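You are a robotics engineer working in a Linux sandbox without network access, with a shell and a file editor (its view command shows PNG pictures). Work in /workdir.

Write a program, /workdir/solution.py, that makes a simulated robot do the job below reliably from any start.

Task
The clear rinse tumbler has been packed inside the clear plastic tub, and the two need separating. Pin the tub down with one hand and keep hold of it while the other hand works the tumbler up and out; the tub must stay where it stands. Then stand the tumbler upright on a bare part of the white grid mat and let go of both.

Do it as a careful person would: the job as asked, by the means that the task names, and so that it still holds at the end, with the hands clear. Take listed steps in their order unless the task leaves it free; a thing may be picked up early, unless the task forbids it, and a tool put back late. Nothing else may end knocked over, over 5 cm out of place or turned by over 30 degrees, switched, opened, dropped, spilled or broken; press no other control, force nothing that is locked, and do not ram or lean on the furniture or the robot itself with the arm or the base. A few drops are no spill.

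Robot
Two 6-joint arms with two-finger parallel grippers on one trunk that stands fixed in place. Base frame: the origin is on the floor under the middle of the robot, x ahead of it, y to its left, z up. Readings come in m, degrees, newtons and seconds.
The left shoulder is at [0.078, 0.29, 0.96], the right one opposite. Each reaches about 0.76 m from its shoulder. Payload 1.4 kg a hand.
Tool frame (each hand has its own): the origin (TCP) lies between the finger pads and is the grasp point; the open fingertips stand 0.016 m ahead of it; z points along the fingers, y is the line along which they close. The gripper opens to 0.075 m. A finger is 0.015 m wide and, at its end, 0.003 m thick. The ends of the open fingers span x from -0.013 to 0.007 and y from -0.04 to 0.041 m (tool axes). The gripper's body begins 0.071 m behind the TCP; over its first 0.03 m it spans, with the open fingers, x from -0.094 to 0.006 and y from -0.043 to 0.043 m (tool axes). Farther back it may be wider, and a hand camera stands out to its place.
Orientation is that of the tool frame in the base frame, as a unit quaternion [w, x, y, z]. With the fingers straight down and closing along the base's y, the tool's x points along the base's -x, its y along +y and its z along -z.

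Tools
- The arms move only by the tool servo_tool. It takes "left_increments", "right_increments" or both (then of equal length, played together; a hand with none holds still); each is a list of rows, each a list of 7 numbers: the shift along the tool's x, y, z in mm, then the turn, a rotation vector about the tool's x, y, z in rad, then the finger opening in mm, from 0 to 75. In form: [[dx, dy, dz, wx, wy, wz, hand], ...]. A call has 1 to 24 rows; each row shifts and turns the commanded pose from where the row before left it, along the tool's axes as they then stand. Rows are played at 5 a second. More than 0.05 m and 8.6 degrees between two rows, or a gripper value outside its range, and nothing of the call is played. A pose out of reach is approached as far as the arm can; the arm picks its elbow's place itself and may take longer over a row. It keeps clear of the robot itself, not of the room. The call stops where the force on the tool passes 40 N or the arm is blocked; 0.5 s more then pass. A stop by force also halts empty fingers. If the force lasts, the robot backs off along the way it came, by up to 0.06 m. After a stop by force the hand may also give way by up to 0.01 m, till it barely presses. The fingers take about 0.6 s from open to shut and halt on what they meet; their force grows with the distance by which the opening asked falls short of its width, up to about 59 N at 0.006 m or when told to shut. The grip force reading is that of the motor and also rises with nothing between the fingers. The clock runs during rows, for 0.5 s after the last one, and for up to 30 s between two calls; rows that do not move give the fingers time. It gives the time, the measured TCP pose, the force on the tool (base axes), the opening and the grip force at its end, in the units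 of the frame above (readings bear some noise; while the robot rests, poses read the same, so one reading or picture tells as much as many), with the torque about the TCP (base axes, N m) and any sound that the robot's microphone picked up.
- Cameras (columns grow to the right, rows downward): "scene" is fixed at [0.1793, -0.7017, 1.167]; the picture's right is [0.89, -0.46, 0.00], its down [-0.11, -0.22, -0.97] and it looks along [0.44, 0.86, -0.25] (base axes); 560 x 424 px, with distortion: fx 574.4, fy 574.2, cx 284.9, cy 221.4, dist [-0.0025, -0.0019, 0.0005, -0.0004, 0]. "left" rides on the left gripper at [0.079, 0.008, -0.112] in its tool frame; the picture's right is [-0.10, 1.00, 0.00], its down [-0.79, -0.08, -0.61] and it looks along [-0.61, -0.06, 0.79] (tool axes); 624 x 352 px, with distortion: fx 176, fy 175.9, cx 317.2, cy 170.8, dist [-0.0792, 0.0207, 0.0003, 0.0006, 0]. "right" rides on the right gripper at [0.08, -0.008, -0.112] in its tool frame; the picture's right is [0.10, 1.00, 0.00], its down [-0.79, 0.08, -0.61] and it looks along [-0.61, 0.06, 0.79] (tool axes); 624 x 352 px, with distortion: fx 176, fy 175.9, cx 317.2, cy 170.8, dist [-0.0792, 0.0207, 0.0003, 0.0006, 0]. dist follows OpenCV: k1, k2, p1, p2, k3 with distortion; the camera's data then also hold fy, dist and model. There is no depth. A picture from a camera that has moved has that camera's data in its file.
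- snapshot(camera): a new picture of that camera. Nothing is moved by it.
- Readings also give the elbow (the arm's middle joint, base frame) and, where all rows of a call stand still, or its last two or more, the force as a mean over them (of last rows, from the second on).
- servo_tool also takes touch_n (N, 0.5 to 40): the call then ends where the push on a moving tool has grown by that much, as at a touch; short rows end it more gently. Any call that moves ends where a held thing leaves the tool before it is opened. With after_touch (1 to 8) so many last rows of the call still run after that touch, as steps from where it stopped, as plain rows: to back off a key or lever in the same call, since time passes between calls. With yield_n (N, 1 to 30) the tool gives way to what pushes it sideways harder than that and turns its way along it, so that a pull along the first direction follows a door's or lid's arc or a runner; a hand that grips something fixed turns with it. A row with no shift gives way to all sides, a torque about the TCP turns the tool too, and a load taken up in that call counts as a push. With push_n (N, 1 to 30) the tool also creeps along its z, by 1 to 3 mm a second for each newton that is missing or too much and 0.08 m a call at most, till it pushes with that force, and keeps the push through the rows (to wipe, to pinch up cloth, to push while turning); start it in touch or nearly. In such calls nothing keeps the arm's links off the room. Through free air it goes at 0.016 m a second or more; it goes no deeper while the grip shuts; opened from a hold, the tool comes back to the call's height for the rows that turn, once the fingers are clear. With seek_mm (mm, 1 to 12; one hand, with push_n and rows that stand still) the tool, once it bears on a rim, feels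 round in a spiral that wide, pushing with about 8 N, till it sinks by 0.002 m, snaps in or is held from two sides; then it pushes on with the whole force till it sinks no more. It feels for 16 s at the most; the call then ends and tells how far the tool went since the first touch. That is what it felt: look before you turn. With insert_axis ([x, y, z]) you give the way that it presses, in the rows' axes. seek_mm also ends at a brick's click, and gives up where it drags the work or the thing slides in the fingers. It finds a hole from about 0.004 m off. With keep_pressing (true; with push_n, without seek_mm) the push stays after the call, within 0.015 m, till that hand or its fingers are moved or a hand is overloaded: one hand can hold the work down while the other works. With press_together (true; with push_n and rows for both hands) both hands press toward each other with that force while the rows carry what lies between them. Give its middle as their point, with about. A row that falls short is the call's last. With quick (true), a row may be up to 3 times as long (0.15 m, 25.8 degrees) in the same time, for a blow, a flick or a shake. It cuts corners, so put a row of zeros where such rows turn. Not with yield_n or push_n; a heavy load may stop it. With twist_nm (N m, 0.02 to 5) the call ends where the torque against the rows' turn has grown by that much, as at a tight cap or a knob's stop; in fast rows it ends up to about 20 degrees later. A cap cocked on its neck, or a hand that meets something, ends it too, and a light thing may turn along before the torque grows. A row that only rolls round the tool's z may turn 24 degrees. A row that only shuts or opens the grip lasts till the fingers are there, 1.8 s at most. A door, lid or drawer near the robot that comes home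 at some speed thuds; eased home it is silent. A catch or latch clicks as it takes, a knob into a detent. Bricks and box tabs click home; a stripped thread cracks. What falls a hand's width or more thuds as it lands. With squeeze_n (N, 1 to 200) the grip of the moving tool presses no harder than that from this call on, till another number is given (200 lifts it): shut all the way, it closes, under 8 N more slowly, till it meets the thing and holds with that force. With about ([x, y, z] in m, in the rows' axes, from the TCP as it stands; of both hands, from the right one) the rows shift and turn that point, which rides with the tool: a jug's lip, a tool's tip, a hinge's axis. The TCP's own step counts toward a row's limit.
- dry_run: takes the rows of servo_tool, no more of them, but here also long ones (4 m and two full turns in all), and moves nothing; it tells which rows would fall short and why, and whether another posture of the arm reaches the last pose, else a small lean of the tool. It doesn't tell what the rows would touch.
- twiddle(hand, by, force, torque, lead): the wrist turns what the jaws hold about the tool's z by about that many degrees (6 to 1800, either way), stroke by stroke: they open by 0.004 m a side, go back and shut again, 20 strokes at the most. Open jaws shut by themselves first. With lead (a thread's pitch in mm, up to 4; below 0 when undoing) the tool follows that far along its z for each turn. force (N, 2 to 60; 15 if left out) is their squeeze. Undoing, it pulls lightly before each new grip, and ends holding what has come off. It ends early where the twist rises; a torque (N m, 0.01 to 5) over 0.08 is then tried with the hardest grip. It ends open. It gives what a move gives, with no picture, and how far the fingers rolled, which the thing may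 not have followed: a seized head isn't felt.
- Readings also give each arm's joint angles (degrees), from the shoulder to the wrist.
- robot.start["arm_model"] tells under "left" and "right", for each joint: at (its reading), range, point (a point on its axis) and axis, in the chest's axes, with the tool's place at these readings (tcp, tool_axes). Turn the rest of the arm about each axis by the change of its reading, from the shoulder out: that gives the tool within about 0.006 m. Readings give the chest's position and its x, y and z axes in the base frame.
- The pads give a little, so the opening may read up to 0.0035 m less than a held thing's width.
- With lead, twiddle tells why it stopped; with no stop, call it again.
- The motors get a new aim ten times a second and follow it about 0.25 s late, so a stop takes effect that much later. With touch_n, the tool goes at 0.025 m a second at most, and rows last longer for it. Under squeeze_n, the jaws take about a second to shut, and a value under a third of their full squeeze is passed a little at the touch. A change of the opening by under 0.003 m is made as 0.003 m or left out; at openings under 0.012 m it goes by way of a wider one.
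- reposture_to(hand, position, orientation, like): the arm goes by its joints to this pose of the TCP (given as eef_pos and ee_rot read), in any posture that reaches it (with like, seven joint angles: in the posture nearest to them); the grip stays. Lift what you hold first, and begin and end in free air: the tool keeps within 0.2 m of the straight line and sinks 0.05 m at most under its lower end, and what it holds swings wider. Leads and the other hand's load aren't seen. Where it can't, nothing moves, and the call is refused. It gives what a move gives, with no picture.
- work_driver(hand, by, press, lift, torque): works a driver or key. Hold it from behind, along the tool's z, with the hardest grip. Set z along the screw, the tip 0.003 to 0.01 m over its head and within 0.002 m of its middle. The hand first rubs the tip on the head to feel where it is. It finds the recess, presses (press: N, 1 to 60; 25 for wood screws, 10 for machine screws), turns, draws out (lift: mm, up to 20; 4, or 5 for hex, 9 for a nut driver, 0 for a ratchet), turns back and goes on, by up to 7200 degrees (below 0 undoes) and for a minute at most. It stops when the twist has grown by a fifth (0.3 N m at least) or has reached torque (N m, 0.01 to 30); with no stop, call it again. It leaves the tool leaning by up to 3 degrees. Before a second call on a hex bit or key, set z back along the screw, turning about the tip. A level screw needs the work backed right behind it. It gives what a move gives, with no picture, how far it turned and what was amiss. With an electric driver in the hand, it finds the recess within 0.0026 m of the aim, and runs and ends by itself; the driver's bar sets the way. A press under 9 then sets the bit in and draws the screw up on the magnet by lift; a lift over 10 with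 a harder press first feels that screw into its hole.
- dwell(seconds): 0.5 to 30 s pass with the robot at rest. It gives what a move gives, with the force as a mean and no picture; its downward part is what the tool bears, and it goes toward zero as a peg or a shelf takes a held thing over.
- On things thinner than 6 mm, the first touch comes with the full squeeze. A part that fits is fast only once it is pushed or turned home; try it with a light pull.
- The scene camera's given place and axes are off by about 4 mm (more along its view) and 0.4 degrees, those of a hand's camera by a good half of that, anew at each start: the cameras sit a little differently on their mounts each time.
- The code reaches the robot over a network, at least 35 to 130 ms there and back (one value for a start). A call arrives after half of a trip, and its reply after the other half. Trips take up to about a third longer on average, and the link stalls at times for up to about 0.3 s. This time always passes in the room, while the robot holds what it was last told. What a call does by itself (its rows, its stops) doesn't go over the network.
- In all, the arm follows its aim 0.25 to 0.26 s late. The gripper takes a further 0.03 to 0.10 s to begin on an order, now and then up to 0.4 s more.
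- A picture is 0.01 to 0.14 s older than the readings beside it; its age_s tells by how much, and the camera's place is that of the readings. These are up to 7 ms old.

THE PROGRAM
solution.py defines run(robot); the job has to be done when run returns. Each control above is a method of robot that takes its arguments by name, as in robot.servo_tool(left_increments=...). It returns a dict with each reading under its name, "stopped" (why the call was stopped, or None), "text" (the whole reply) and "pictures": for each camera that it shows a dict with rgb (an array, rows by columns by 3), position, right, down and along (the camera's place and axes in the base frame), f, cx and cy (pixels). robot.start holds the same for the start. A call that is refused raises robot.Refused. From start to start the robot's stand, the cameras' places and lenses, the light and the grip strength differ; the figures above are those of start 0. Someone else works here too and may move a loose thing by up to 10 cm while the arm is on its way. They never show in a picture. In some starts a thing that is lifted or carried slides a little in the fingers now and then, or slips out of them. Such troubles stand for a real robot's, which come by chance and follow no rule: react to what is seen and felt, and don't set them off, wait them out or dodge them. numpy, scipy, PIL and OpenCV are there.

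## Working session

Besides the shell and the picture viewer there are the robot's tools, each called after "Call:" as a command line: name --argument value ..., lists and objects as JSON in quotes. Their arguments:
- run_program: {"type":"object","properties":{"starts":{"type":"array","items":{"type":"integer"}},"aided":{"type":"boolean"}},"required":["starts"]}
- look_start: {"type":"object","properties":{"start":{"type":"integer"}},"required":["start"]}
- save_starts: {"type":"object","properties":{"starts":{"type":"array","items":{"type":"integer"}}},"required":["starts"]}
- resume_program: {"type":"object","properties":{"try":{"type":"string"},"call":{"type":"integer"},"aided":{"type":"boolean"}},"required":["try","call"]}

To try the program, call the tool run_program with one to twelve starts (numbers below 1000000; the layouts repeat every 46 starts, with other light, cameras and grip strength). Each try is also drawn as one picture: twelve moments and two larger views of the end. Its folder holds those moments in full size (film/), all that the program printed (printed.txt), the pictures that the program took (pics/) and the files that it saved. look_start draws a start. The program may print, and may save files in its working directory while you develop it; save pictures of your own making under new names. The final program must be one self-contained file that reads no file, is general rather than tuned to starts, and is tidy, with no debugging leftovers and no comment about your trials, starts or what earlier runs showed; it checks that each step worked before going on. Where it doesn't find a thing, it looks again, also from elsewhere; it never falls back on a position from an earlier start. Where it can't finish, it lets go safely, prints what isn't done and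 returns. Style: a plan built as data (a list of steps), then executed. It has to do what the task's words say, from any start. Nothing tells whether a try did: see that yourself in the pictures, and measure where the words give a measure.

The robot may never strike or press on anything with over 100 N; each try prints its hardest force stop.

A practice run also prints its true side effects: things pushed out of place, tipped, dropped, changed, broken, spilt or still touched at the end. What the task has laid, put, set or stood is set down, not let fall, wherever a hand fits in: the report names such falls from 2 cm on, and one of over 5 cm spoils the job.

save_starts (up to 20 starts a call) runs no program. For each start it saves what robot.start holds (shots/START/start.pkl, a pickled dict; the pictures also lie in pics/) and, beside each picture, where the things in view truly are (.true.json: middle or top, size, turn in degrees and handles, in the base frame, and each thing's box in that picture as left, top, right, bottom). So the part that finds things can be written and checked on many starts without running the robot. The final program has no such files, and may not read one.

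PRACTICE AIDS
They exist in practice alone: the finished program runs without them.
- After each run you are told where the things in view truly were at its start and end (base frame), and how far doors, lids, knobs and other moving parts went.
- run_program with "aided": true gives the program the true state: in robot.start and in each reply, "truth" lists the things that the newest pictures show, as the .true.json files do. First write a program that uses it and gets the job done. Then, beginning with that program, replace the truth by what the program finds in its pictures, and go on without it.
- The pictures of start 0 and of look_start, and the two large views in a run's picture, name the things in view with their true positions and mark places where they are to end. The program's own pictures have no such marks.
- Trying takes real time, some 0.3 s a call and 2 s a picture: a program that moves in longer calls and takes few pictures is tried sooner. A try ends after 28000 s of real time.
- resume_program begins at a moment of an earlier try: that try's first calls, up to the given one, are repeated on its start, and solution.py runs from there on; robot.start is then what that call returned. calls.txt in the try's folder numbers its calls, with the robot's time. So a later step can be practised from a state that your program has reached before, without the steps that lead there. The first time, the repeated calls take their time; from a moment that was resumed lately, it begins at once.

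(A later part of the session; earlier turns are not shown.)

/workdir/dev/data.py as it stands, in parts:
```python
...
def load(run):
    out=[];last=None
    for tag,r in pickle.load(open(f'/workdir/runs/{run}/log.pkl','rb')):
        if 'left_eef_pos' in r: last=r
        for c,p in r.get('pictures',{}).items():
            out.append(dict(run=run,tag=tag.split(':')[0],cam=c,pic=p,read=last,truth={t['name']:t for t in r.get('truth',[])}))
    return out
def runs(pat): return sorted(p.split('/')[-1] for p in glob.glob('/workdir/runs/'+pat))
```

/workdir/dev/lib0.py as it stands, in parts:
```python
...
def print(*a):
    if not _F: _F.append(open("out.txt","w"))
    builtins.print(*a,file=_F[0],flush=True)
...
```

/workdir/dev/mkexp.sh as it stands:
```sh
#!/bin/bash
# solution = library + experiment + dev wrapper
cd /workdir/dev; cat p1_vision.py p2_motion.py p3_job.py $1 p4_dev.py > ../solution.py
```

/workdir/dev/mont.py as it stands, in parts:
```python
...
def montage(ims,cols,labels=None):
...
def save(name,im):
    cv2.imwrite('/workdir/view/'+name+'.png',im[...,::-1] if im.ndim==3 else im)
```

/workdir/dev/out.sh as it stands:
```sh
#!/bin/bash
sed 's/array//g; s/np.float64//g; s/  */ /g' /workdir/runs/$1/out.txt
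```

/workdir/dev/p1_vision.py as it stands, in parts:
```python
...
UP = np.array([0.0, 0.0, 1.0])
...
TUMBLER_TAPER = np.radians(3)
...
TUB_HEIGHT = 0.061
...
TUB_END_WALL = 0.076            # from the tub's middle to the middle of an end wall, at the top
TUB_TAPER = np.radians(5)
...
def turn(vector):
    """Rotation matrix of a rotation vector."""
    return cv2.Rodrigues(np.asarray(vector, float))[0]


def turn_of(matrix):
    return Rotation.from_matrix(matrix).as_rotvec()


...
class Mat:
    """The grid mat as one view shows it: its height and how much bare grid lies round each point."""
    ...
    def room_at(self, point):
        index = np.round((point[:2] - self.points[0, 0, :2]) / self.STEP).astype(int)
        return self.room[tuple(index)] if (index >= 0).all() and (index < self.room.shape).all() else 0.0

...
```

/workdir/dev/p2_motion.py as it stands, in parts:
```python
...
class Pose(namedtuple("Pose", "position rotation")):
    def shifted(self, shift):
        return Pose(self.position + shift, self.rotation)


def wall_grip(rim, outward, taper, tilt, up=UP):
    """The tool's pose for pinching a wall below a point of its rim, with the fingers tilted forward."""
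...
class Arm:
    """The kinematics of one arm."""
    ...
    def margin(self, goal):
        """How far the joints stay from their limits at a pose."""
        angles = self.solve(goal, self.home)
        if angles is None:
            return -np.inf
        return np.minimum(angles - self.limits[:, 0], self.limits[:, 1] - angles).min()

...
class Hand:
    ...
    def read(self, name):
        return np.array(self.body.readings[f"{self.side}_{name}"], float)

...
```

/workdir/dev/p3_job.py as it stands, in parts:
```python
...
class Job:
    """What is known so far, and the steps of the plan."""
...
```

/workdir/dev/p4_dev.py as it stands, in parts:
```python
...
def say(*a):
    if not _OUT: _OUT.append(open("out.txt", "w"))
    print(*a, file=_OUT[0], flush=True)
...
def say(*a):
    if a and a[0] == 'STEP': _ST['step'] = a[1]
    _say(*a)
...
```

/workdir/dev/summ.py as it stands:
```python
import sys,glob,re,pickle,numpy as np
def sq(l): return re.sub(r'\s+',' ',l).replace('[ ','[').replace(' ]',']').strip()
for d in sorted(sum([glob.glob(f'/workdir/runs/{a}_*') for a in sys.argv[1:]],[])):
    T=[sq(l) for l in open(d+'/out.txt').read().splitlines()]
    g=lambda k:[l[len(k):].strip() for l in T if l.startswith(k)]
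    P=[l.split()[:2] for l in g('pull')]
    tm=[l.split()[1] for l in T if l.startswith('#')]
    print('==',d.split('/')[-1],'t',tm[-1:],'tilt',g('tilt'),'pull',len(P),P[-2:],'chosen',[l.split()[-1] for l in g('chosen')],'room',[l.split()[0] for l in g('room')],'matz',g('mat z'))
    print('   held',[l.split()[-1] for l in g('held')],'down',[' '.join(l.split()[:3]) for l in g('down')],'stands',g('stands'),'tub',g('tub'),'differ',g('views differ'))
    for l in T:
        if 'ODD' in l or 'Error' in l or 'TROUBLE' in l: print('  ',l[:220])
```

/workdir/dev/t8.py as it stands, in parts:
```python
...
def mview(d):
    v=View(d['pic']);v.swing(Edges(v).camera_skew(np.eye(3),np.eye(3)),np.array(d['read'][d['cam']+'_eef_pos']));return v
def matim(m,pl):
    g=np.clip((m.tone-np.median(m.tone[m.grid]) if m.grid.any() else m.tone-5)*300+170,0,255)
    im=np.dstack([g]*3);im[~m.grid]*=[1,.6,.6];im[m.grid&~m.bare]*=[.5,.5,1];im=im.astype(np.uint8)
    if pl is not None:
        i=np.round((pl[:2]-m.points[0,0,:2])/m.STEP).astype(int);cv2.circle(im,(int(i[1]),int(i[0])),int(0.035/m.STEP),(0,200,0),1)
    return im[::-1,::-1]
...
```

```bash
cd /workdir; python dev/summ.py 020; dev/out.sh 020_start116 | sed -n '/STEP draw/,$p' | cut -c1-260 | grep -v pull | tail -n +9 | head -50; dev/out.sh 020_start119 | head -30 | cut -c1-330
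```

```text
== 020_start116 t ['116.9'] tilt ['25.0', '25.0'] pull 12 [['4.0', '12.1'], ['5.0', '24.1']] chosen ['0.057'] room ['0.055', '0.0539'] matz ['0.7686 0.767']
   held ['0.61', '0.66', '0.71', '0.72', '0.75', '0.72', '0.76'] down ['8 2.3 -1.5', '13 5.5 -2.0'] stands ['[10.7 2.7 -0.9] 3.1'] tub ['[-7.5 0. 0.] 0.4'] differ ['[1.1 -0.2 -4.]']
   ODD {'stopped': 'stopped in row 7 (left hand): the held thing left the tool; the commanded pose is now the measured one', 'stopped in row 7 (left hand)': 'the held thing left the tool; the commanded pose is now the measu
   TROUBLE carry it to the mat a move was stopped: stopped in row 7 (left hand): the held thing left the tool; the commanded pose is now the measured one
== 020_start117 t ['117.9'] tilt ['25.0', '25.0'] pull 12 [['6.0', '12.3'], ['7.0', '23.8']] chosen ['0.0568'] room ['0.0168', '0.0499'] matz ['0.769 0.766']
   held ['0.55', '0.56', '0.61', '0.62', '0.68'] down ['8 4.5 -2.8', '13 6.6 -3.1'] stands ['[-0.4 1.9 0.2] 0.0'] tub ['[4.5 3.5 0.] 0.66'] differ ['[2.9 14.8 0.9]', '[2.9 10.6 1.6]']
   ODD {'right hand out of reach, approached as far as the arm can': 'row 1 (row 1: the arm would meet the other arm; short by 0.01 m and 1.0 degrees)'}
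   TROUBLE pin the tub a move was stopped: right hand out of reach, approached as far as the arm can
   ODD {'left hand out of reach, approached as far as the arm can': 'row 1 (row 1: the arm would meet the other arm; short by 0.01 m and 1.0 degrees)'}
== 020_start118 t ['97.5'] tilt ['25.0'] pull 13 [['5.0', '17.3'], ['5.0', '24.0']] chosen ['0.0533'] room ['0.0506'] matz ['0.7672 0.7664']
   held ['0.56', '0.56', '0.66', '0.59'] down ['8 4.9 -0.9'] stands ['[18.6 0.8 1.] 5.8'] tub ['[4. 3.5 0.] 0.65'] differ ['[6.4 -1. 1.9]']
== 020_start119 t ['40.9'] tilt ['30.0'] pull 0 [] chosen ['0.0582'] room [] matz []
   held [] down [] stands [] tub [] differ []
   ODD {'left hand out of reach, approached as far as the arm can': 'row 1 (row 1: the arm would meet the other arm; short by 0.013 m and 2.0 degrees)'}
   TROUBLE reach for the tumbler a move was stopped: left hand out of reach, approached as far as the arm can
   ODD {'left hand out of reach, approached as far as the arm can': 'row 1 (row 1: the arm would meet the other arm; short by 0.017 m and 4.0 degrees)'}
   TROUBLE reach for the tumbler a move was stopped: left hand out of reach, approached as far as the arm can
   ODD {'left hand out of reach, approached as far as the arm can': 'row 1 (row 1: the arm would meet the other arm; short by 0.015 m and 4.0 degrees)'}
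   TROUBLE reach for the tumbler a move was stopped: left hand out of reach, approached as far as the arm can
   ODD {'left hand out of reach, approached as far as the arm can': 'row 1 (row 1: the arm would meet the other arm; short by 0.014 m and 4.0 degrees)'}
   TROUBLE reach for the tumbler a move was stopped: left hand out of reach, approached as far as the arm can
   ODD {'left hand out of reach, approached as far as the arm can': 'row 1 (row 1: the arm would meet the other arm; short by 0.015 m and 4.0 degrees)'}
   TROUBLE reach for the tumbler a move was stopped: left hand out of reach, approached as far as the arm can
   ODD {'left hand out of reach, approached as far as the arm can': 'row 1 (row 1: the arm would meet the other arm; short by 0.015 m and 5.0 degrees)'}
   TROUBLE reach for the tumbler a move was stopped: left hand out of reach, approached as far as the arm can
   ODD {'left hand out of reach, approached as far as the arm can': 'row 1 (row 1: the arm would meet the other arm; short by 0.015 m and 4.0 degrees)'}
   TROUBLE reach for the tumbler a move was stopped: left hand out of reach, approached as far as the arm can
== 020_start120 t ['94.2'] tilt ['25.0'] pull 11 [['6.0', '17.7'], ['6.0', '29.4']] chosen ['0.0585'] room ['0.056'] matz ['0.7614 0.76']
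   held ['0.54', '0.62', '0.71', '0.71'] down ['8 3.0 -2.2', '13 4.0 -2.5', '18 5.7 -2.8'] stands ['[0.4 -0.4 0.4] 0.0'] tub ['[3.5 0. 0.] 0.55'] differ ['[1.3 -10.8 0.2]']
== 020_start121 t ['94.0'] tilt ['25.0'] pull 12 [['6.0', '15.0'], ['6.0', '25.9']] chosen ['0.0508'] room ['0.0486'] matz ['0.7721 0.7721']
   held ['0.59', '0.56', '0.71', '0.68'] down ['8 5.6 -1.6'] stands ['[-0.3 1.9 -1.1] 0.0'] tub ['[-8.5 6. 0.] 0.41'] differ ['[0.3 13.1 -8.1]']
 #29 52.6 l move [0.4439 0.0319 0.8535] e[ 1.5 -0.6 -1.5] [-0. -0.2 0.1] F[0.4, -0.8, -6.4] w0.0056 g56.9 bru[0.446, -0.004, 0.822] y89.0 t4 box[0.447, -0.031, 0.79] y91.0 t0
 #30 55.4 l move [0.4437 0.0319 0.8542] e[ 1.3 -0.6 -1.3] [-0. -0.2 0.1] F[0.8, 0.2, -6.8] w0.0056 g56.2 bru[0.446, -0.004, 0.823] y89.0 t4 box[0.447, -0.031, 0.79] y91.0 t0
 #31 58.2 l move [0.4438 0.032 0.8547] e[ 1.4 -0.5 -1.5] [-0. -0.2 0.1] F[0.5, 0.9, -6.2] w0.0056 g56.3 bru[0.447, -0.004, 0.823] y89.0 t4 box[0.447, -0.031, 0.79] y91.0 t0
 #32 61.0 l move [0.444 0.0321 0.8552] e[ 1.6 -0.4 -1.5] [-0. -0.2 0.1] F[0.5, 0.8, -7.7] w0.0056 g56.8 bru[0.447, -0.004, 0.824] y89.0 t4 box[0.447, -0.031, 0.79] y91.0 t0
 #33 63.8 l move [0.4447 0.0299 0.8672] e[ 2.3 -2.6 10. ] [-0.5 -0.8 -0.3] F[2.8, -1.9, -3.4] w0.0056 g56.2 bru[0.447, -0.006, 0.836] y89.0 t4 box[0.448, -0.031, 0.79] y91.0 t0
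 #34 65.4 l move [0.4408 0.0342 0.8936] e[-1.6 1.7 0.5] [0.4 0.3 0.1] F[-0.5, 0.4, -4.8] w0.0056 g57.5 bru[0.443, -0.002, 0.862] y89.0 t3 box[0.448, -0.031, 0.79] y91.0 t0
 #35 67.0 l move [0.4436 0.0321 0.9184] e[ 1.2 -0.4 1.3] [0.2 0.1 0. ] F[3.2, -2.4, -2.5] w0.0056 g56.5 bru[0.446, -0.004, 0.887] y89.0 t3 box[0.448, -0.031, 0.79] y91.0 t0
 look left skew [-2. 1. 3.8]
 held [ 0.4464 -0.0023 0.9373] d [-1.5 0.3 -0.2] lean [0.3 3.1] was [0.3 3.7] 0.66
STEP carry it to the mat
 #37 68.5 l move [0.4418 0.0299 0.9186] e[-1.5 1.8 1. ] [-0.3 -0.4 -0.3] F[-3.6, 4.4, -2.6] w0.0056 g56.7 bru[0.445, -0.005, 0.886] y89.0 t1 box[0.448, -0.031, 0.79] y91.0 t0
 #38 71.1 l move [0.5241 0.1106 0.9165] e[-0.8 -3.8 -1.1] [-0.1 0.2 -0.1] F[-8.6, 3.6, -4.5] w0.0056 g56.3 bru[0.526, 0.073, 0.884] y88.0 t1 box[0.448, -0.031, 0.79] y91.0 t0
 look left skew [-2.5 0.4 3.5]
 held [0.5269 0.0757 0.9336] d [ 0.7 0.3 -0.3] lean [-0.4 0.7] was [-0.4 0.6] 0.71
 room 0.055 0.7659 [0.5735 0.166 0.7659]
 ODD {'stopped': 'stopped in row 7 (left hand): the held thing left the tool; the commanded pose is now the measured one', 'stopped in row 7 (left hand)': 'the held thing left the tool; the commanded pose is now the measured one'}
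TROUBLE carry it to the mat a move was stopped: stopped in row 7 (left hand): the held thing left the tool; the commanded pose is now the measured one
 #41 75.2 l open [0.5746 0.1856 0.9336] F[-0.1, 0.8, -0.3] w0.0259 g0.1 bru[0.563, 0.158, 0.808] y95.0 t0 box[0.45, -0.027, 0.791] y91.0 t0
STEP find the tumbler
 look left skew [-2.4 -1.9 3.8]
 sight [0.5667 0.1594 0.8559] [-4.1 -0.1] 0.97 [ 0.4452 -0.0326 0.7596] [-0.007 -1. ] 0.74
STEP find a bare part of the mat
STEP reach for the tumbler
 #43 77.5 l move [0.5643 0.1964 0.9493] e[-0.9 0.2 -3.2] [-0.1 0.5 0. ] F[-2.5, 0.1, -2.8] w0.0259 g0.0 bru[0.563, 0.158, 0.808] y95.0 t0 box[0.45, -0.027, 0.791] y91.0 t0
 look left skew [-2.9 -0.4 2.9]
 sight [0.5632 0.1605 0.8593] [-0. 0.] 0.93 [ 0.4452 -0.0326 0.7596] [-0.007 -1. ] 0.74
 tilt 25.0
 #45 79.7 l move [0.561 0.1974 0.8942] e[0.2 0.1 0.2] [-0.1 -0.1 -0.1] F[-9.8, 2.3, -0.6] w0.0259 g0.1 bru[0.563, 0.158, 0.808] y95.0 t0 box[0.45, -0.027, 0.791] y91.0 t0
 look left skew [-2.6 -1.1 3.3]
 low [0.5625 0.1599 0.8579] [-0. 0.] 0.73 [-0.8 -0.6 -1.3]
 #47 81.9 l move [0.5612 0.196 0.8608] e[ 1.2 -0.7 4.1] [-0.2 -0.3 -0.3] F[-0.2, -0.3, 1.2] w0.0259 g0.1 bru[0.563, 0.158, 0.808] y95.0 t0 box[0.45, -0.027, 0.791] y91.0 t0
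 #48 83.3 l move [0.5613 0.1963 0.8479] e[ 1.3 -0.4 3.2] [-0. -0.3 -0. ] F[0.2, -0.8, 1.4] w0.0259 g0.0 bru[0.563, 0.158, 0.808] y95.0 t0 box[0.45, -0.027, 0.791] y91.0 t0
 #49 84.3 l move [0.5604 0.1966 0.8435] e[ 0.4 -0.1 -1.2] [0. 0. 0.1] F[-1.8, 0.5, 1.3] w0.0259 g0.1 bru[0.563, 0.158, 0.808] y95.0 t0 box[0.45, -0.027, 0.791] y91.0 t0
STEP pin the tub
STEP take hold of the tumbler
 #50 85.9 l pinch [0.5604 0.1981 0.8437] F[2.7, -1.2, 2.3] w0.0048 g56.8 bru[0.562, 0.159, 0.809] y93.0 t2 box[0.45, -0.027, 0.791] y91.0 t0
 look left skew [-4. -0.5 2.8]
 held [0.5618 0.1629 0.8582] d [-0.6 1.2 -0.6] lean [-0.8 3.3] was [0.4 1.1] 0.72
STEP draw the tumbler out
 #52 88.5 l move [0.5577 0.1996 0.892 ] e[-2.7 1.5 -1.7] [0.4 0.7 0. ] F[1.3, 0.2, -4.0] w0.0048 g57.4 bru[0.559, 0.161, 0.856] y93.0 t2 box[0.45, -0.027, 0.791] y91.0 t0
 #53 90.1 l move [0.5585 0.1982 0.915 ] e[-1.9 0.1 -2.7] [-0.2 0.3 -0.1] F[-0.2, -1.0, -5.0] w0.0048 g57.5 bru[0.56, 0.16, 0.879] y93.0 t2 box[0.45, -0.027, 0.791] y91.0 t0
 look left skew [-3.7 -1.5 3.1]
 held [0.5594 0.1637 0.9302] d [-0.5 0.8 0.7] lean [-1.5 3.2] was [-1.4 3.1] 0.75
STEP carry it to the mat
 #55 91.8 l move [0.5607 0.1958 0.923 ] e[0.2 1.9 4.3] [-0. -0.2 0.4] F[-5.0, 2.2, -4.2] w0.0048 g57.7 bru[0.562, 0.161, 0.886] y94.0 t2 box[0.45, -0.027, 0.791] y91.0 t0
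 #56 94.0 l move [0.5246 0.1127 0.9167] e[-1.2 -1.6 -2. ] [ 0.2 0.1 -0.5] F[1.2, 1.0, -3.0] w0.0044 g57.2 bru[0.524, 0.078, 0.874] y95.0 t3 box[0.45, -0.027, 0.791] y91.0 t0
 look left skew [-2.2 0.5 3.6]
 held [0.5256 0.0773 0.9257] d [-1. 0.2 -3.2] lean [ 2.5 -1.4] was [ 2.2 -1.6] 0.72
 room 0.0539 0.7665 [0.5585 0.172 0.7665]
 #58 96.7 l move [0.5779 0.2039 0.9263] e[ 0.5 -0.3 4.3] [ 0.1 -0.3 0.1] F[-8.5, 0.8, -4.6] w0.0044 g57.0 bru[0.579, 0.165, 0.886] y95.0 t0 box[0.45, -0.027, 0.791] y91.0 t0
STEP find the tumbler
 #1 2.3 l move [0.3882 0.1392 0.9701] e[-1.8 -0.8 0.1] [-0. -0.3 0.1] F[1.0, -0.4, 1.7] w0.0255 g0.1 bru[0.445, -0.055, 0.811] y90.0 t0 box[0.445, -0.08, 0.79] y90.0 t0
 look left skew [-1.6 3.6 2.1]
 sight [ 0.4454 -0.0589 0.8637] [-0. -0.] 0.73 [ 0.4437 -0.0816 0.7667] [ 0.028 -1. ] 0.76
STEP find a bare part of the mat
 #3 4.3 l move [0.3905 0.1419 0.9681] e[ 0.5 1.9 -1.9] [0. 0.3 0.3] F[6.5, -2.3, 2.6] w0.0255 g0.0 bru[0.445, -0.055, 0.811] y90.0 t0 box[0.445, -0.08, 0.79] y90.0 t0
 look left skew [-2. 3.6 2.2]
 place [0.566 0.1015 0.7725]
 #5 7.2 l move [0.5652 0.0994 0.9233] e[-0.8 -2.1 0.8] [-0.3 0. -0.3] F[-11.1, 5.3, -2.9] w0.0255 g0.0 bru[0.445, -0.055, 0.811] y90.0 t0 box[0.445, -0.08, 0.79] y90.0 t0
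 look left skew [-2.5 0.9 2.1]
 chosen [0.5915 0.1105 0.7736] 0.0582
STEP reach for the tumbler
 #7 10.1 l move [ 0.447 -0.0181 0.9587] e[ 5.2 4.1 -1.6] [ 0.2 0.1 -0.1] F[1.0, 0.3, 0.0] w0.0255 g0.1 bru[0.445, -0.055, 0.811] y90.0 t0 box[0.445, -0.08, 0.79] y90.0 t0
 look left skew [-0.1 2.9 2.8]
 sight [ 0.4438 -0.0649 0.8677] [-0. -0.] 0.88 [ 0.4442 -0.0886 0.7707] [ 0.01 -1. ] 0.74
 tilt 30.0
 ODD {'left hand out of reach, approached as far as the arm can': 'row 1 (row 1: the arm would meet the other arm; short by 0.013 m and 2.0 degrees)'}
TROUBLE reach for the tumbler a move was stopped: left hand out of reach, approached as far as the arm can
 #10 13.3 l open [ 0.4463 -0.0189 0.9583] F[-0.1, 1.4, -0.1] w0.0255 g0.2 bru[0.445, -0.055, 0.811] y90.0 t0 box[0.445, -0.08, 0.79] y90.0 t0
 #11 15.1 r open [ 0.3023 -0.1429 1.0136] F[-0.7, 0.3, 0.4] w0.0261 g0.2 bru[0.445, -0.055, 0.811] y90.0 t0 box[0.445, -0.08, 0.79] y90.0 t0
STEP find the tumbler
 look left skew [-0.4 3.4 2.2]
 sight [ 0.4426 -0.0657 0.8678] [-0. -0.] 0.93 [ 0.4423 -0.09 0.7708] [ 0. -1.] 0.77
STEP find a bare part of the mat
STEP reach for the tumbler
 ODD {'left hand out of reach, approached as far as the arm can': 'row 1 (row 1: the arm would meet the other arm; short by 0.017 m and 4.0 degrees)'}
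TROUBLE reach for the tumbler a move was stopped: left hand out of reach, approached as far as the arm can
 #14 18.0 l open [ 0.4462 -0.0191 0.9583] F[0.0, 1.1, -0.1] w0.0255 g0.0 bru[0.445, -0.055, 0.811] y90.0 t0 box[0.445, -0.08, 0.79] y90.0 t0
 #15 19.4 r open [ 0.3022 -0.1429 1.0136] F[1.0, 0.1, 0.1] w0.0261 g0.0 bru[0.445, -0.055, 0.811] y90.0 t0 box[0.445, -0.08, 0.79] y90.0 t0
STEP find the tumbler
```

View /workdir/runs/020_start116/film.png

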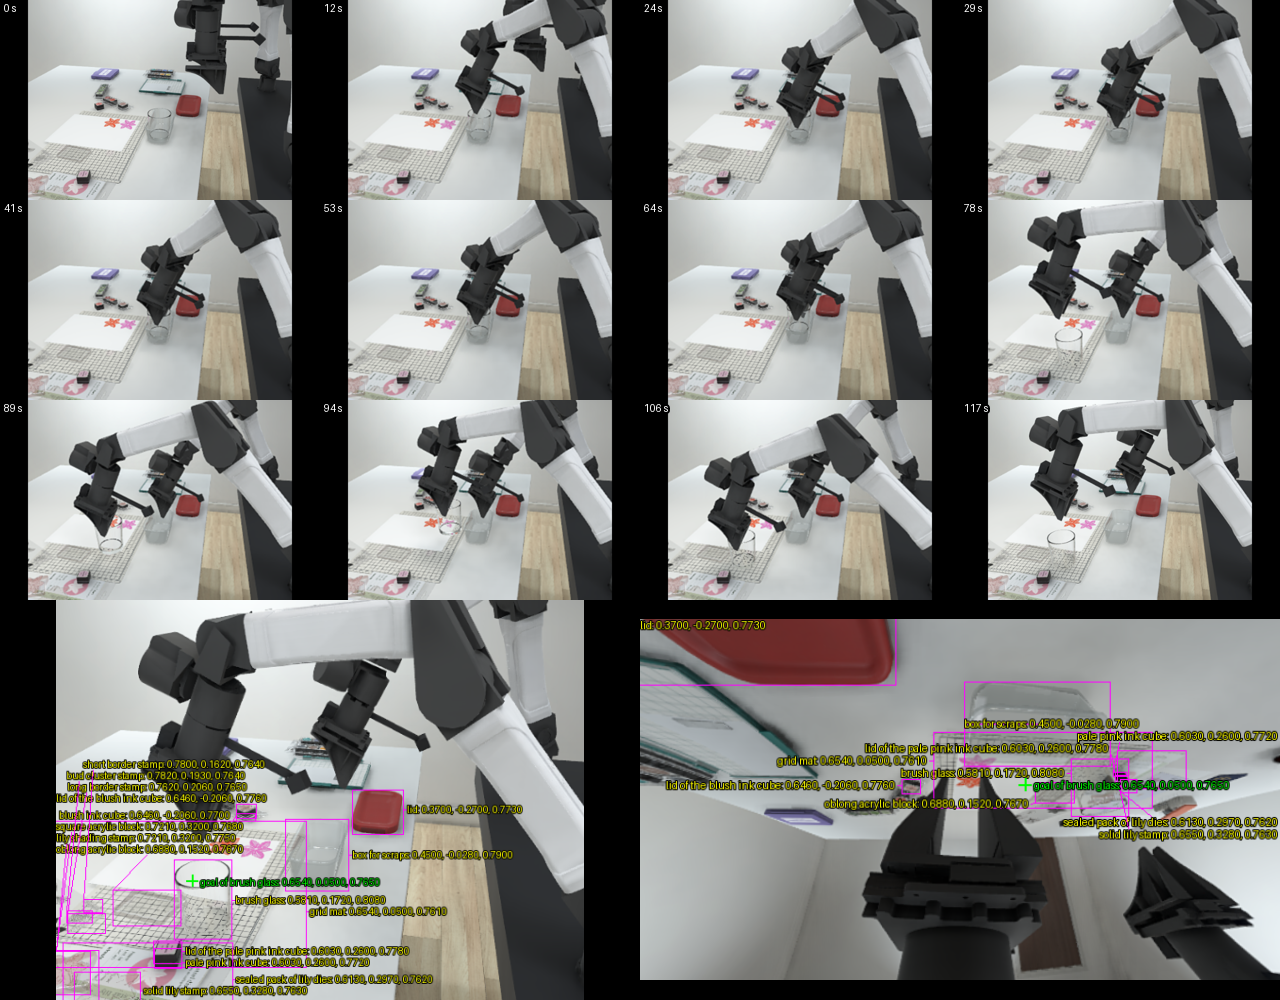

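```bash
cd /workdir; dev/out.sh 020_start117 | sed -n '/STEP reach/,/STEP take/p' | cut -c1-150 | sed 's/bru.*//' | grep -v sight | head -32
cat > dev/e8.py <<'E'

def run(robot):
    import re
    job=Job(robot);L,R=job.hands
    def row(a,b): return [*(1000*a.rotation.T@(b.position-a.position)).tolist(),*turn_of(a.rotation.T@b.rotation).tolist(),26]
    def probe(pl,pr,show=False):
        rows_l=[row(L.read_pose,pl.shifted([0,0.05,0]))];rows_r=[row(R.read_pose,pr)]
        for k in range(23):
            rows_l.append([*(1000*pl.rotation.T@[0,-0.005,0]).tolist(),0,0,0,26]);rows_r.append([0]*6+[26])
        r=robot.dry_run(left_increments=rows_l,right_increments=rows_r)
        if show: say(r['text'])
        m=[int(x) for x in re.findall(r'row (\d+): the arm would meet',r['text'])]
        return (min(m)-1)*5-50 if m else 99
    ax=np.array([0,-1.,0])
    def pk(t,tilt,yaw=0):
        o=turn(UP*-np.radians(yaw))@-ax
        return wall_grip(t+[0,0.025,0.097]+0.0375*o,o,TUMBLER_TAPER,np.radians(tilt))
    def hd(t,tilt): return wall_grip(t+TUB_END_WALL*ax+TUB_HEIGHT*UP,ax,TUB_TAPER,np.radians(tilt))
    first=True
    for t in ([0.395,-0.03,0.76],[0.445,0.02,0.76],[0.445,-0.08,0.76],[0.495,-0.03,0.76]):
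        t=np.array(t)
        for tp,th,yaw in ((25,25,0),(25,40,0),(25,25,15),(25,25,30)):
            o=[]
            for zp,zh in ((0,0.11),(0,0.048),(0,0),(0.04,0),(0.08,0)):
                o.append(probe(pk(t,tp,yaw).shifted(zp*UP),hd(t,th).shifted(zh*UP),first));first=False
            say(t,tp,th,yaw,o)
E
dev/mkexp.sh e8.py
```

```text
STEP reach for the tumbler
 #7 9.3 l move [0.396 0.033 0.9526] e[-0.4 1. -4.1] [0.5 0.3 0.2] F[1.6, -0.1, -1.2] w0.0255 g0.1 
 look left skew [ 1.4 -0.1 -0.6]
 tilt 25.0
 #9 11.5 l move [0.3956 0.0258 0.901 ] e[ 3.5 -2.2 4.2] [-0.6 -0.3 0.2] F[-0.7, -0.2, 2.5] w0.0255 g0.2 
 look left skew [-0.2 -0.1 -0.4]
 low [ 0.3944 -0.0109 0.8618] [-0. 0.] 0.73 [-1. -2.1 -0.2]
 #11 13.7 l move [0.3896 0.0264 0.8603] e[-1.6 0.5 -0.3] [-0.1 0.1 -0.2] F[1.4, 0.2, 1.5] w0.0255 g0.1 
 #12 14.9 l move [0.3894 0.0272 0.8478] e[-1.8 1.3 -0.8] [-0. 0.2 -0.1] F[-0.4, 0.9, 2.5] w0.0255 g0.1 
STEP pin the tub
 #13 17.1 r move [ 0.3942 -0.1098 0.9206] e[-0.2 -2.2 -2.2] [ 0.2 0.2 -0.3] F[0.2, -1.6, 1.8] w0.026 g0.1 
 look right skew [ 0.7 3.4 -2.4]
 views differ [ 2.9 14.8 0.9]
 #15 19.1 r move [ 0.3952 -0.0961 0.8647] e[2.5 0.8 3.2] [0.2 0. 0.1] F[0.2, -1.0, 2.4] w0.026 g0.1 
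 #16 20.1 r move [ 0.3951 -0.0961 0.8646] e[2.4 0.8 3.1] [0.2 0. 0.1] F[-0.7, -0.5, 2.0] w0.026 g0.3 
 #17 21.1 r move [ 0.3951 -0.0962 0.8647] e[2.4 0.7 3.2] [0.2 0. 0.1] F[1.7, 0.4, 1.4] w0.026 g0.0 
 ODD {'right hand out of reach, approached as far as the arm can': 'row 1 (row 1: the arm would meet the other arm; short by 0.01 m and 1.0 degrees)'}
TROUBLE pin the tub a move was stopped: right hand out of reach, approached as far as the arm can
 #19 23.3 l open [0.3889 0.0271 0.847 ] F[-0.3, 0.3, 0.5] w0.0255 g0.1 
 ODD {'left hand out of reach, approached as far as the arm can': 'row 1 (row 1: the arm would meet the other arm; short by 0.01 m and 1.0 degrees)'}
 #21 25.5 r open [ 0.3948 -0.0962 0.8643] F[0.8, -0.9, 1.0] w0.026 g0.1 
 #22 27.5 r move [ 0.3916 -0.0973 0.8981] e[-3.2 -1.1 -6.2] [-0.4 0.7 -0.3] F[1.3, -1.2, -2.5] w0.026 g0.1 
 #23 29.1 r move [ 0.361 -0.1022 0.9628] e[-1.8 -0.2 1.1] [-0. -0.1 -0. ] F[0.5, -0.1, -1.4] w0.026 g0.1 
STEP find the tumbler
 look left skew [ 1.2 -0.2 -0.6]
STEP find a bare part of the mat
STEP reach for the tumbler
 #25 31.8 l move [0.3898 0.0265 0.949 ] e[-1.1 -0.2 -8.3] [0.9 0.7 0.2] F[0.1, 0.5, -1.4] w0.0255 g0.2 
 look left skew [ 1.6 0. -0.4]
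 tilt 25.0
 #27 33.9 l move [0.3938 0.0268 0.9012] e[ 1.7 -1.6 4.3] [-0.2 -0.5 0.2] F[-0.1, -0.4, 1.7] w0.0255 g0.1 
 look left skew [ 1.1 -0.3 -0.5]
```

Call:
run_program --starts '[119]' --aided true

```text
start 119: the program crashed; ended at 1 s after 5 calls; force stops 0; side effects: none; picture: runs/021_start119/film.png
truly, at the start (base frame, m): box for scraps middle [0.445, -0.08, 0.79], turned 90.0 degrees; brush glass middle [0.445, -0.055, 0.811], turned 90.0 degrees; grid mat middle [0.654, -0.001, 0.761], turned 90.0 degrees; lid middle [0.37, -0.32, 0.773], turned 90.0 degrees; lid of the blush ink cube middle [0.646, -0.257, 0.776], turned 60.0 degrees; lid of the pale pink ink cube middle [0.603, 0.21, 0.778], turned 102.0 degrees; blush ink cube middle [0.646, -0.257, 0.77], turned 60.0 degrees; pale pink ink cube middle [0.603, 0.21, 0.772], turned 102.0 degrees
truly, at the end (base frame, m): box for scraps middle [0.445, -0.08, 0.79], turned 90.0 degrees; brush glass middle [0.445, -0.055, 0.811], turned 90.0 degrees; grid mat middle [0.654, -0.001, 0.761], turned 90.0 degrees; lid middle [0.37, -0.32, 0.773], turned 90.0 degrees; lid of the blush ink cube middle [0.646, -0.257, 0.776], turned 60.0 degrees; lid of the pale pink ink cube middle [0.603, 0.21, 0.778], turned 102.0 degrees; blush ink cube middle [0.646, -0.257, 0.77], turned 60.0 degrees; pale pink ink cube middle [0.603, 0.21, 0.772], turned 102.0 degrees
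Traceback (most recent call last):
  File "solution.py", line 1069, in run
    _run(_Spy(robot))
    ~~~~^^^^^^^^^^^^^
  File "solution.py", line 1033, in run
    say(t,tp,th,yaw,o)
    ~~~^^^^^^^^^^^^^^^
  File "solution.py", line 1064, in say
    if a and a[0] == 'STEP': _ST['step'] = a[1]
             ^^^^^^^^^^^^^^
ValueError: The truth value of an array with more than one element is ambiguous. Use a.any() or a.all()
```

```bash
cd /workdir; dev/out.sh 021_start119 | grep -v ODD | cut -c1-900
```

```text
left hand would fall short: row 17, 18, 19, 20, 21, 22, 23, 24 (row 17: the arm would meet the other arm; short by 0.007 m and 0.0 degrees; no clear posture reaches the last pose from here; it does with the tool turned by [-14.0, 0.0, -6.0] degrees about the base axes)
Traceback (most recent call last):
 File "solution.py", line 1069, in run
 _run(_Spy(robot))
 ~~~~^^^^^^^^^^^^^
 File "solution.py", line 1033, in run
 say(t,tp,th,yaw,o)
 ~~~^^^^^^^^^^^^^^^
 File "solution.py", line 1064, in say
 if a and a[0] == 'STEP': _ST['step'] = a[1]
 ^^^^^^^^^^^^^^
ValueError: The truth value of an with more than one element is ambiguous. Use a.any() or a.all()

cpu 0.38745983
```

```bash
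cd /workdir; sed -i "s/if a and a\[0\] == 'STEP'/if a and isinstance(a[0], str) and a[0] == 'STEP'/" dev/p4_dev.py; dev/mkexp.sh e8.py
```

```text
(no output)
```

Call:
run_program --starts '[116]' --aided true

```text
start 116: the program ran to its end; ended at 7 s after 80 calls; force stops 0; side effects: none; picture: runs/022_start116/film.png
truly, at the start (base frame, m): box for scraps middle [0.445, -0.03, 0.79], turned 90.0 degrees; brush glass middle [0.445, -0.005, 0.811], turned 90.0 degrees; grid mat middle [0.654, 0.05, 0.761], turned 90.0 degrees; lid middle [0.37, -0.27, 0.773], turned 90.0 degrees
truly, at the end (base frame, m): box for scraps middle [0.445, -0.03, 0.79], turned 90.0 degrees; brush glass middle [0.445, -0.005, 0.811], turned 90.0 degrees; grid mat middle [0.654, 0.05, 0.761], turned 90.0 degrees; lid middle [0.37, -0.27, 0.773], turned 90.0 degrees
```

```bash
cd /workdir; dev/out.sh 022_start116 | grep -v ODD | cut -c1-200
```

```text
left hand would fall short: row 17, 18, 19, 20, 21, 22, 23, 24 (row 17: the arm would meet the other arm; short by 0.006 m and 0.0 degrees; no clear posture reaches the last pose from here; it does wi
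[ 0.395 -0.03 0.76 ] 25 25 0 [30, 30, 25, 40, 30]
[ 0.395 -0.03 0.76 ] 25 40 0 [15, 35, 60, 65, 30]
[ 0.395 -0.03 0.76 ] 25 25 15 [35, 30, 40, 30, 20]
[ 0.395 -0.03 0.76 ] 25 25 30 [40, 35, 55, 15, 10]
[0.445 0.02 0.76 ] 25 25 0 [40, 25, 40, 40, 25]
[0.445 0.02 0.76 ] 25 40 0 [30, 50, 65, 65, 30]
[0.445 0.02 0.76 ] 25 25 15 [45, 35, 50, 25, 20]
[0.445 0.02 0.76 ] 25 25 30 [50, 50, 60, 10, 10]
[ 0.445 -0.08 0.76 ] 25 25 0 [30, 40, 40, 55, 40]
[ 0.445 -0.08 0.76 ] 25 40 0 [15, 40, 55, 99, 45]
[ 0.445 -0.08 0.76 ] 25 25 15 [35, 45, 45, 40, 30]
[ 0.445 -0.08 0.76 ] 25 25 30 [40, 45, 60, 30, 15]
[ 0.495 -0.03 0.76 ] 25 25 0 [40, 40, 40, 50, 35]
[ 0.495 -0.03 0.76 ] 25 40 0 [25, 50, 65, 99, 40]
[ 0.495 -0.03 0.76 ] 25 25 15 [45, 45, 55, 35, 25]
[ 0.495 -0.03 0.76 ] 25 25 30 [45, 50, 60, 25, 15]
cpu 0.51639865
```

```bash
cd /workdir; cat > dev/e8.py <<'E'

def run(robot):
    import re
    job=Job(robot);L,R=job.hands
    def row(a,b): return [*(1000*a.rotation.T@(b.position-a.position)).tolist(),*turn_of(a.rotation.T@b.rotation).tolist(),26]
    def probe(pl,pr,show=False):
        rows_l=[row(L.read_pose,pl.shifted([0,0.03,0]))];rows_r=[row(R.read_pose,pr)]
        for k in range(23):
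            rows_l.append([*(1000*pl.rotation.T@[0,-0.005,0]).tolist(),0,0,0,26]);rows_r.append([0]*6+[26])
        r=robot._r.dry_run(left_increments=rows_l,right_increments=rows_r)
        m=[int(x) for x in re.findall(r'row (\d+): ',r['text'])]
        return (min(m)-1)*5-30 if m else 99
    ax=np.array([0,-1.,0])
    def pk(t,tilt,yaw=0):
        o=turn(UP*-np.radians(yaw))@-ax
        return wall_grip(t+[0,0.025,0.097]+0.0375*o,o,TUMBLER_TAPER,np.radians(tilt))
    def hd(t,tilt): return wall_grip(t+TUB_END_WALL*ax+TUB_HEIGHT*UP,ax,TUB_TAPER,np.radians(tilt))
    Ts=[np.array(t) for t in ([0.395,-0.03,0.76],[0.445,0.02,0.76],[0.495,-0.03,0.76])]
    for tp in (10,20,30,40):
      for yaw in (-15,0,15):
        for th in (10,25,40,50):
            O=[];jm=[]
            for t in Ts:
                o=[]
                for zp,zh,out,roll in ((0,0.11,0.03,0),(0,0.048,0,0),(0,0,0,-5),(0.04,0,0,-5),(0.08,0,0,-5)):
                    h=hd(t,th).shifted(zh*UP+out*ax);h=Pose(h.position,turn([np.radians(roll),0,0])@h.rotation);p=pk(t,tp,yaw).shifted(zp*UP)
                    o.append(probe(p,h));jm.append([L.arm.margin(p),R.arm.margin(h)])
                O.append(o)
            say(tp,yaw,th,np.min(O,0),'min',np.min(O),'joint',np.degrees(np.min(jm,0)).round())
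E
dev/mkexp.sh e8.py
```

```text
(no output)
```

Call:
run_program --starts '[116]' --aided true

```text
start 116: the program ran to its end; ended at 65 s after 720 calls; force stops 0; side effects: none; picture: runs/023_start116/film.png
truly, at the start (base frame, m): box for scraps middle [0.445, -0.03, 0.79], turned 90.0 degrees; brush glass middle [0.445, -0.005, 0.811], turned 90.0 degrees; grid mat middle [0.654, 0.05, 0.761], turned 90.0 degrees; lid middle [0.37, -0.27, 0.773], turned 90.0 degrees
truly, at the end (base frame, m): box for scraps middle [0.445, -0.03, 0.79], turned 90.0 degrees; brush glass middle [0.445, -0.005, 0.811], turned 90.0 degrees; grid mat middle [0.654, 0.05, 0.761], turned 90.0 degrees; lid middle [0.37, -0.27, 0.773], turned 90.0 degrees
```

```bash
cd /workdir; dev/out.sh 023_start116 | grep -v ODD | cut -c1-200
```

```text
10 -15 10 [50 35 20 35 5] min 5 joint [-inf 20.]
10 -15 25 [45 35 30 35 5] min 5 joint [-inf 45.]
10 -15 40 [55 55 55 35 5] min 5 joint [-inf 45.]
10 -15 50 [55 55 55 35 5] min 5 joint [-inf 36.]
10 0 10 [ 40 30 15 15 -15] min -15 joint [-inf 20.]
10 0 25 [ 40 40 40 15 -15] min -15 joint [-inf 45.]
10 0 40 [ 40 40 40 15 -15] min -15 joint [-inf 45.]
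10 0 50 [ 40 40 40 15 -15] min -15 joint [-inf 36.]
10 15 10 [ 20 20 10 -10 -30] min -30 joint [-inf 20.]
10 15 25 [ 20 20 20 -10 -30] min -30 joint [-inf 45.]
10 15 40 [ 20 20 20 -10 -30] min -30 joint [-inf 45.]
10 15 50 [ 20 20 20 -10 -30] min -30 joint [-inf 36.]
20 -15 10 [60 45 25 25 35] min 25 joint [21. 20.]
20 -15 25 [40 20 0 35 15] min 0 joint [21. 45.]
20 -15 40 [35 35 40 50 10] min 10 joint [21. 45.]
20 -15 50 [40 60 60 60 55] min 40 joint [21. 36.]
20 0 10 [70 45 30 20 20] min 20 joint [24. 20.]
20 0 25 [50 20 20 30 10] min 10 joint [24. 45.]
20 0 40 [45 50 50 55 15] min 15 joint [24. 45.]
20 0 50 [55 75 75 75 30] min 30 joint [24. 36.]
20 15 10 [75 40 30 10 5] min 5 joint [23. 20.]
20 15 25 [50 30 30 15 0] min 0 joint [23. 45.]
20 15 40 [60 65 60 60 15] min 15 joint [23. 45.]
20 15 50 [70 80 99 70 35] min 35 joint [23. 36.]
30 -15 10 [60 45 15 15 35] min 15 joint [35. 20.]
30 -15 25 [55 25 5 25 15] min 5 joint [35. 45.]
30 -15 40 [35 5 5 40 10] min 5 joint [35. 45.]
30 -15 50 [30 30 40 55 35] min 30 joint [35. 36.]
30 0 10 [85 55 30 30 30] min 30 joint [42. 20.]
30 0 25 [70 35 15 15 10] min 10 joint [42. 45.]
30 0 40 [50 25 30 45 10] min 10 joint [42. 45.]
30 0 50 [45 50 55 70 25] min 25 joint [42. 36.]
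30 15 10 [99 65 40 20 20] min 20 joint [45. 20.]
30 15 25 [80 40 30 5 5] min 5 joint [45. 45.]
30 15 40 [60 50 60 50 15] min 15 joint [45. 45.]
30 15 50 [60 75 70 85 30] min 30 joint [45. 36.]
40 -15 10 [65 65 25 20 30] min 20 joint [49. 20.]
40 -15 25 [50 30 15 15 15] min 15 joint [49. 45.]
40 -15 40 [ 45 10 -20 15 5] min -20 joint [49. 45.]
40 -15 50 [30 -5 0 35 25] min -5 joint [49. 36.]
40 0 10 [99 75 40 40 40] min 40 joint [58. 20.]
40 0 25 [99 55 35 15 15] min 15 joint [58. 45.]
40 0 40 [70 25 15 40 10] min 10 joint [58. 45.]
40 0 50 [55 25 35 50 25] min 25 joint [58. 36.]
40 15 10 [99 85 50 40 35] min 35 joint [57. 20.]
40 15 25 [99 65 50 10 10] min 10 joint [57. 45.]
40 15 40 [99 40 45 30 15] min 15 joint [57. 45.]
40 15 50 [75 55 65 70 30] min 30 joint [57. 36.]
cpu 3.209479498
```

```bash
cd /workdir; python - <<'E'
import pickle
for run in ('020_start117','020_start119'):
    L=pickle.load(open(f'runs/{run}/log.pkl','rb'))
    n=0
    for t,r in L:
        if 'text' in r and 'out of reach' in r['text'] and n<2:
            n+=1;print(run,t,[l for l in r['text'].splitlines() if not l.startswith(('left_','right_','chest','truth'))],r['stopped'])
E
sed -n 14,24p runs/020_start117/calls.txt | cut -c1-200
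cat > dev/t18.py <<'E'
import sys,pickle;sys.path.insert(0,'/workdir/dev')
exec(open('/workdir/dev/p1_vision.py').read()+open('/workdir/dev/p2_motion.py').read())
np.set_printoptions(precision=0,suppress=True,linewidth=200)
st=pickle.load(open('/workdir/runs/020_start117/log.pkl','rb'))[0][1]
R=Arm(st,'right');L=Arm(st,'left');print(np.degrees(R.limits).T)
ax=np.array([0,-1.,0])
for t in ([0.345,-0.03,0.76],[0.395,-0.03,0.76],[0.445,0.02,0.76],[0.445,-0.08,0.76],[0.495,-0.03,0.76],[0.545,-0.03,0.76]):
    t=np.array(t)
    print(t*1000,[(th,[round(np.degrees(max(R.margin(wall_grip(t+TUB_END_WALL*ax+(TUB_HEIGHT+z)*UP,ax,TUB_TAPER,np.radians(th))),-1))) for z in (0,0.048,0.11)]) for th in (-5,0,5,10,15)])
E
python dev/t18.py
```

```text
020_start117 pin the tub:servo_tool ['time: 21.9', 'right hand out of reach, approached as far as the arm can: row 1 (row 1: the arm would meet the other arm; short by 0.01 m and 1.0 degrees)', "right joints allow a turn about the tool's z of: [90.0, 0.0]"] None
020_start117 pin the tub:servo_tool ['time: 24.1', 'left hand out of reach, approached as far as the arm can: row 1 (row 1: the arm would meet the other arm; short by 0.01 m and 1.0 degrees)', "left joints allow a turn about the tool's z of: [0.0, -70.0]"] None
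020_start119 reach for the tumbler:servo_tool ['time: 11.8', 'left hand out of reach, approached as far as the arm can: row 1 (row 1: the arm would meet the other arm; short by 0.013 m and 2.0 degrees)', "left joints allow a turn about the tool's z of: [0.0, -80.0]"] None
020_start119 reach for the tumbler:servo_tool ['time: 16.6', 'left hand out of reach, approached as far as the arm can: row 1 (row 1: the arm would meet the other arm; short by 0.017 m and 4.0 degrees)', "left joints allow a turn about the tool's z of: [0.0, -80.0]"] None
14 17.1 s snapshot
15 19.1 s servo_tool
16 20.1 s servo_tool
17 21.1 s servo_tool
18 21.9 s servo_tool
19 23.3 s servo_tool
20 24.1 s servo_tool
21 25.5 s servo_tool
22 27.5 s servo_tool
23 29.1 s servo_tool
24 29.1 s snapshot
[[-148.  -88.    2.  -88.    2. -118.]
 [ 173.  118.  175.   88.  178.  118.]]
[345. -30. 760.] [(-5, [41, 32, 19]), (0, [47, 37, 25]), (5, [53, 43, 30]), (10, [59, 49, 35]), (15, [55, 54, 40])]
[395. -30. 760.] [(-5, [34, 25, 13]), (0, [41, 32, 19]), (5, [48, 38, 26]), (10, [54, 45, 32]), (15, [61, 51, 38])]
[445.  20. 760.] [(-5, [19, 10, -57]), (0, [28, 19, 5]), (5, [37, 28, 14]), (10, [44, 36, 23]), (15, [52, 43, 30])]
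[445. -80. 760.] [(-5, [27, 19, 5]), (0, [35, 27, 14]), (5, [43, 34, 21]), (10, [51, 42, 29]), (15, [58, 49, 36])]
[495. -30. 760.] [(-5, [6, -57, -57]), (0, [20, 10, -57]), (5, [31, 21, 5]), (10, [40, 31, 17]), (15, [49, 40, 27])]
[545. -30. 760.] [(-5, [-57, -57, -57]), (0, [-57, -57, -57]), (5, [-57, -57, -57]), (10, [26, 14, -57]), (15, [38, 29, 9])]
```

```bash
cd /workdir; python - <<'E'
s=open('dev/e8.py').read()
s=s.replace('for tp in (10,20,30,40):','for tp in (25,30,35):').replace('for yaw in (-15,0,15):','for yaw in (-5,0,8):').replace('for th in (10,25,40,50):','for th in (5,10,15):').replace('(0,0.11,0.03,0)','(0,0.09,0.0,0)').replace('(0.04,0,0,-5),','(0.03,0,0,-5),(0.055,0,0,-5),')
open('dev/e8.py','w').write(s)
E
dev/mkexp.sh e8.py
```

```text
(no output)
```

Call:
run_program --starts '[116]' --aided true

```text
start 116: the program ran to its end; ended at 44 s after 486 calls; force stops 0; side effects: none; picture: runs/024_start116/film.png
truly, at the start (base frame, m): box for scraps middle [0.445, -0.03, 0.79], turned 90.0 degrees; brush glass middle [0.445, -0.005, 0.811], turned 90.0 degrees; grid mat middle [0.654, 0.05, 0.761], turned 90.0 degrees; lid middle [0.37, -0.27, 0.773], turned 90.0 degrees
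truly, at the end (base frame, m): box for scraps middle [0.445, -0.03, 0.79], turned 90.0 degrees; brush glass middle [0.445, -0.005, 0.811], turned 90.0 degrees; grid mat middle [0.654, 0.05, 0.761], turned 90.0 degrees; lid middle [0.37, -0.27, 0.773], turned 90.0 degrees
```

```bash
cd /workdir; dev/out.sh 024_start116 | grep -v ODD | cut -c1-200
```

```text
25 -5 5 [50 55 25 20 30 40] min 20 joint [32. 11.]
25 -5 10 [45 50 25 25 25 30] min 25 joint [32. 22.]
25 -5 15 [45 40 25 25 15 20] min 15 joint [32. 31.]
25 0 5 [55 55 25 25 30 35] min 25 joint [33. 11.]
25 0 10 [50 55 30 30 20 25] min 20 joint [33. 22.]
25 0 15 [50 45 25 20 15 15] min 15 joint [33. 31.]
25 8 5 [55 55 30 30 30 30] min 30 joint [34. 11.]
25 8 10 [55 50 35 25 15 20] min 15 joint [34. 22.]
25 8 15 [60 45 30 15 5 10] min 5 joint [34. 31.]
30 -5 5 [60 60 30 25 35 40] min 25 joint [40. 11.]
30 -5 10 [50 50 25 25 30 35] min 25 joint [40. 22.]
30 -5 15 [50 50 25 25 20 25] min 20 joint [40. 31.]
30 0 5 [65 60 30 30 35 40] min 30 joint [42. 11.]
30 0 10 [55 55 30 30 25 30] min 25 joint [42. 22.]
30 0 15 [50 55 35 25 15 20] min 15 joint [42. 31.]
30 8 5 [65 65 35 35 35 35] min 35 joint [44. 11.]
30 8 10 [60 65 35 25 20 25] min 20 joint [44. 22.]
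30 8 15 [60 55 40 20 10 15] min 10 joint [44. 31.]
35 -5 5 [70 75 35 30 40 40] min 30 joint [48. 11.]
35 -5 10 [65 60 30 25 30 35] min 25 joint [48. 22.]
35 -5 15 [55 50 25 25 25 30] min 25 joint [48. 31.]
35 0 5 [75 75 40 35 45 40] min 35 joint [50. 11.]
35 0 10 [65 65 35 30 35 35] min 30 joint [50. 22.]
35 0 15 [60 55 30 30 20 25] min 20 joint [50. 31.]
35 8 5 [80 80 45 45 40 35] min 35 joint [53. 11.]
35 8 10 [70 70 40 30 30 30] min 30 joint [53. 22.]
35 8 15 [65 65 40 25 20 20] min 20 joint [53. 31.]
cpu 2.336993059
```

```bash
cd /workdir; cat > dev/t19.py <<'E'
import sys;sys.path.insert(0,'/workdir/dev')
from t8 import *
ims=[];lab=[]
for run in sum([runs(a+'*') for a in sys.argv[1:]],[]):
    D=load(run);t=np.array(D[0]['truth']['box for scraps']['centre'])
    for d in D:
        if d['tag'].startswith('carry'):
            v=mview(d);c=np.array([t[0]+0.13,t[1]+0.2,0.765]);m=Mat(v,c,0.15)
            ims.append(np.hstack([cv2.resize(v.rgb,(468,264)),cv2.resize(matim(m,c),(264,264))]));lab.append(run[-3:]+f' {m.room_at(c)*1000:.0f}')
save('m',montage(ims[:8],2,lab))
E
python dev/t19.py 020
```

```text
(no output)
```

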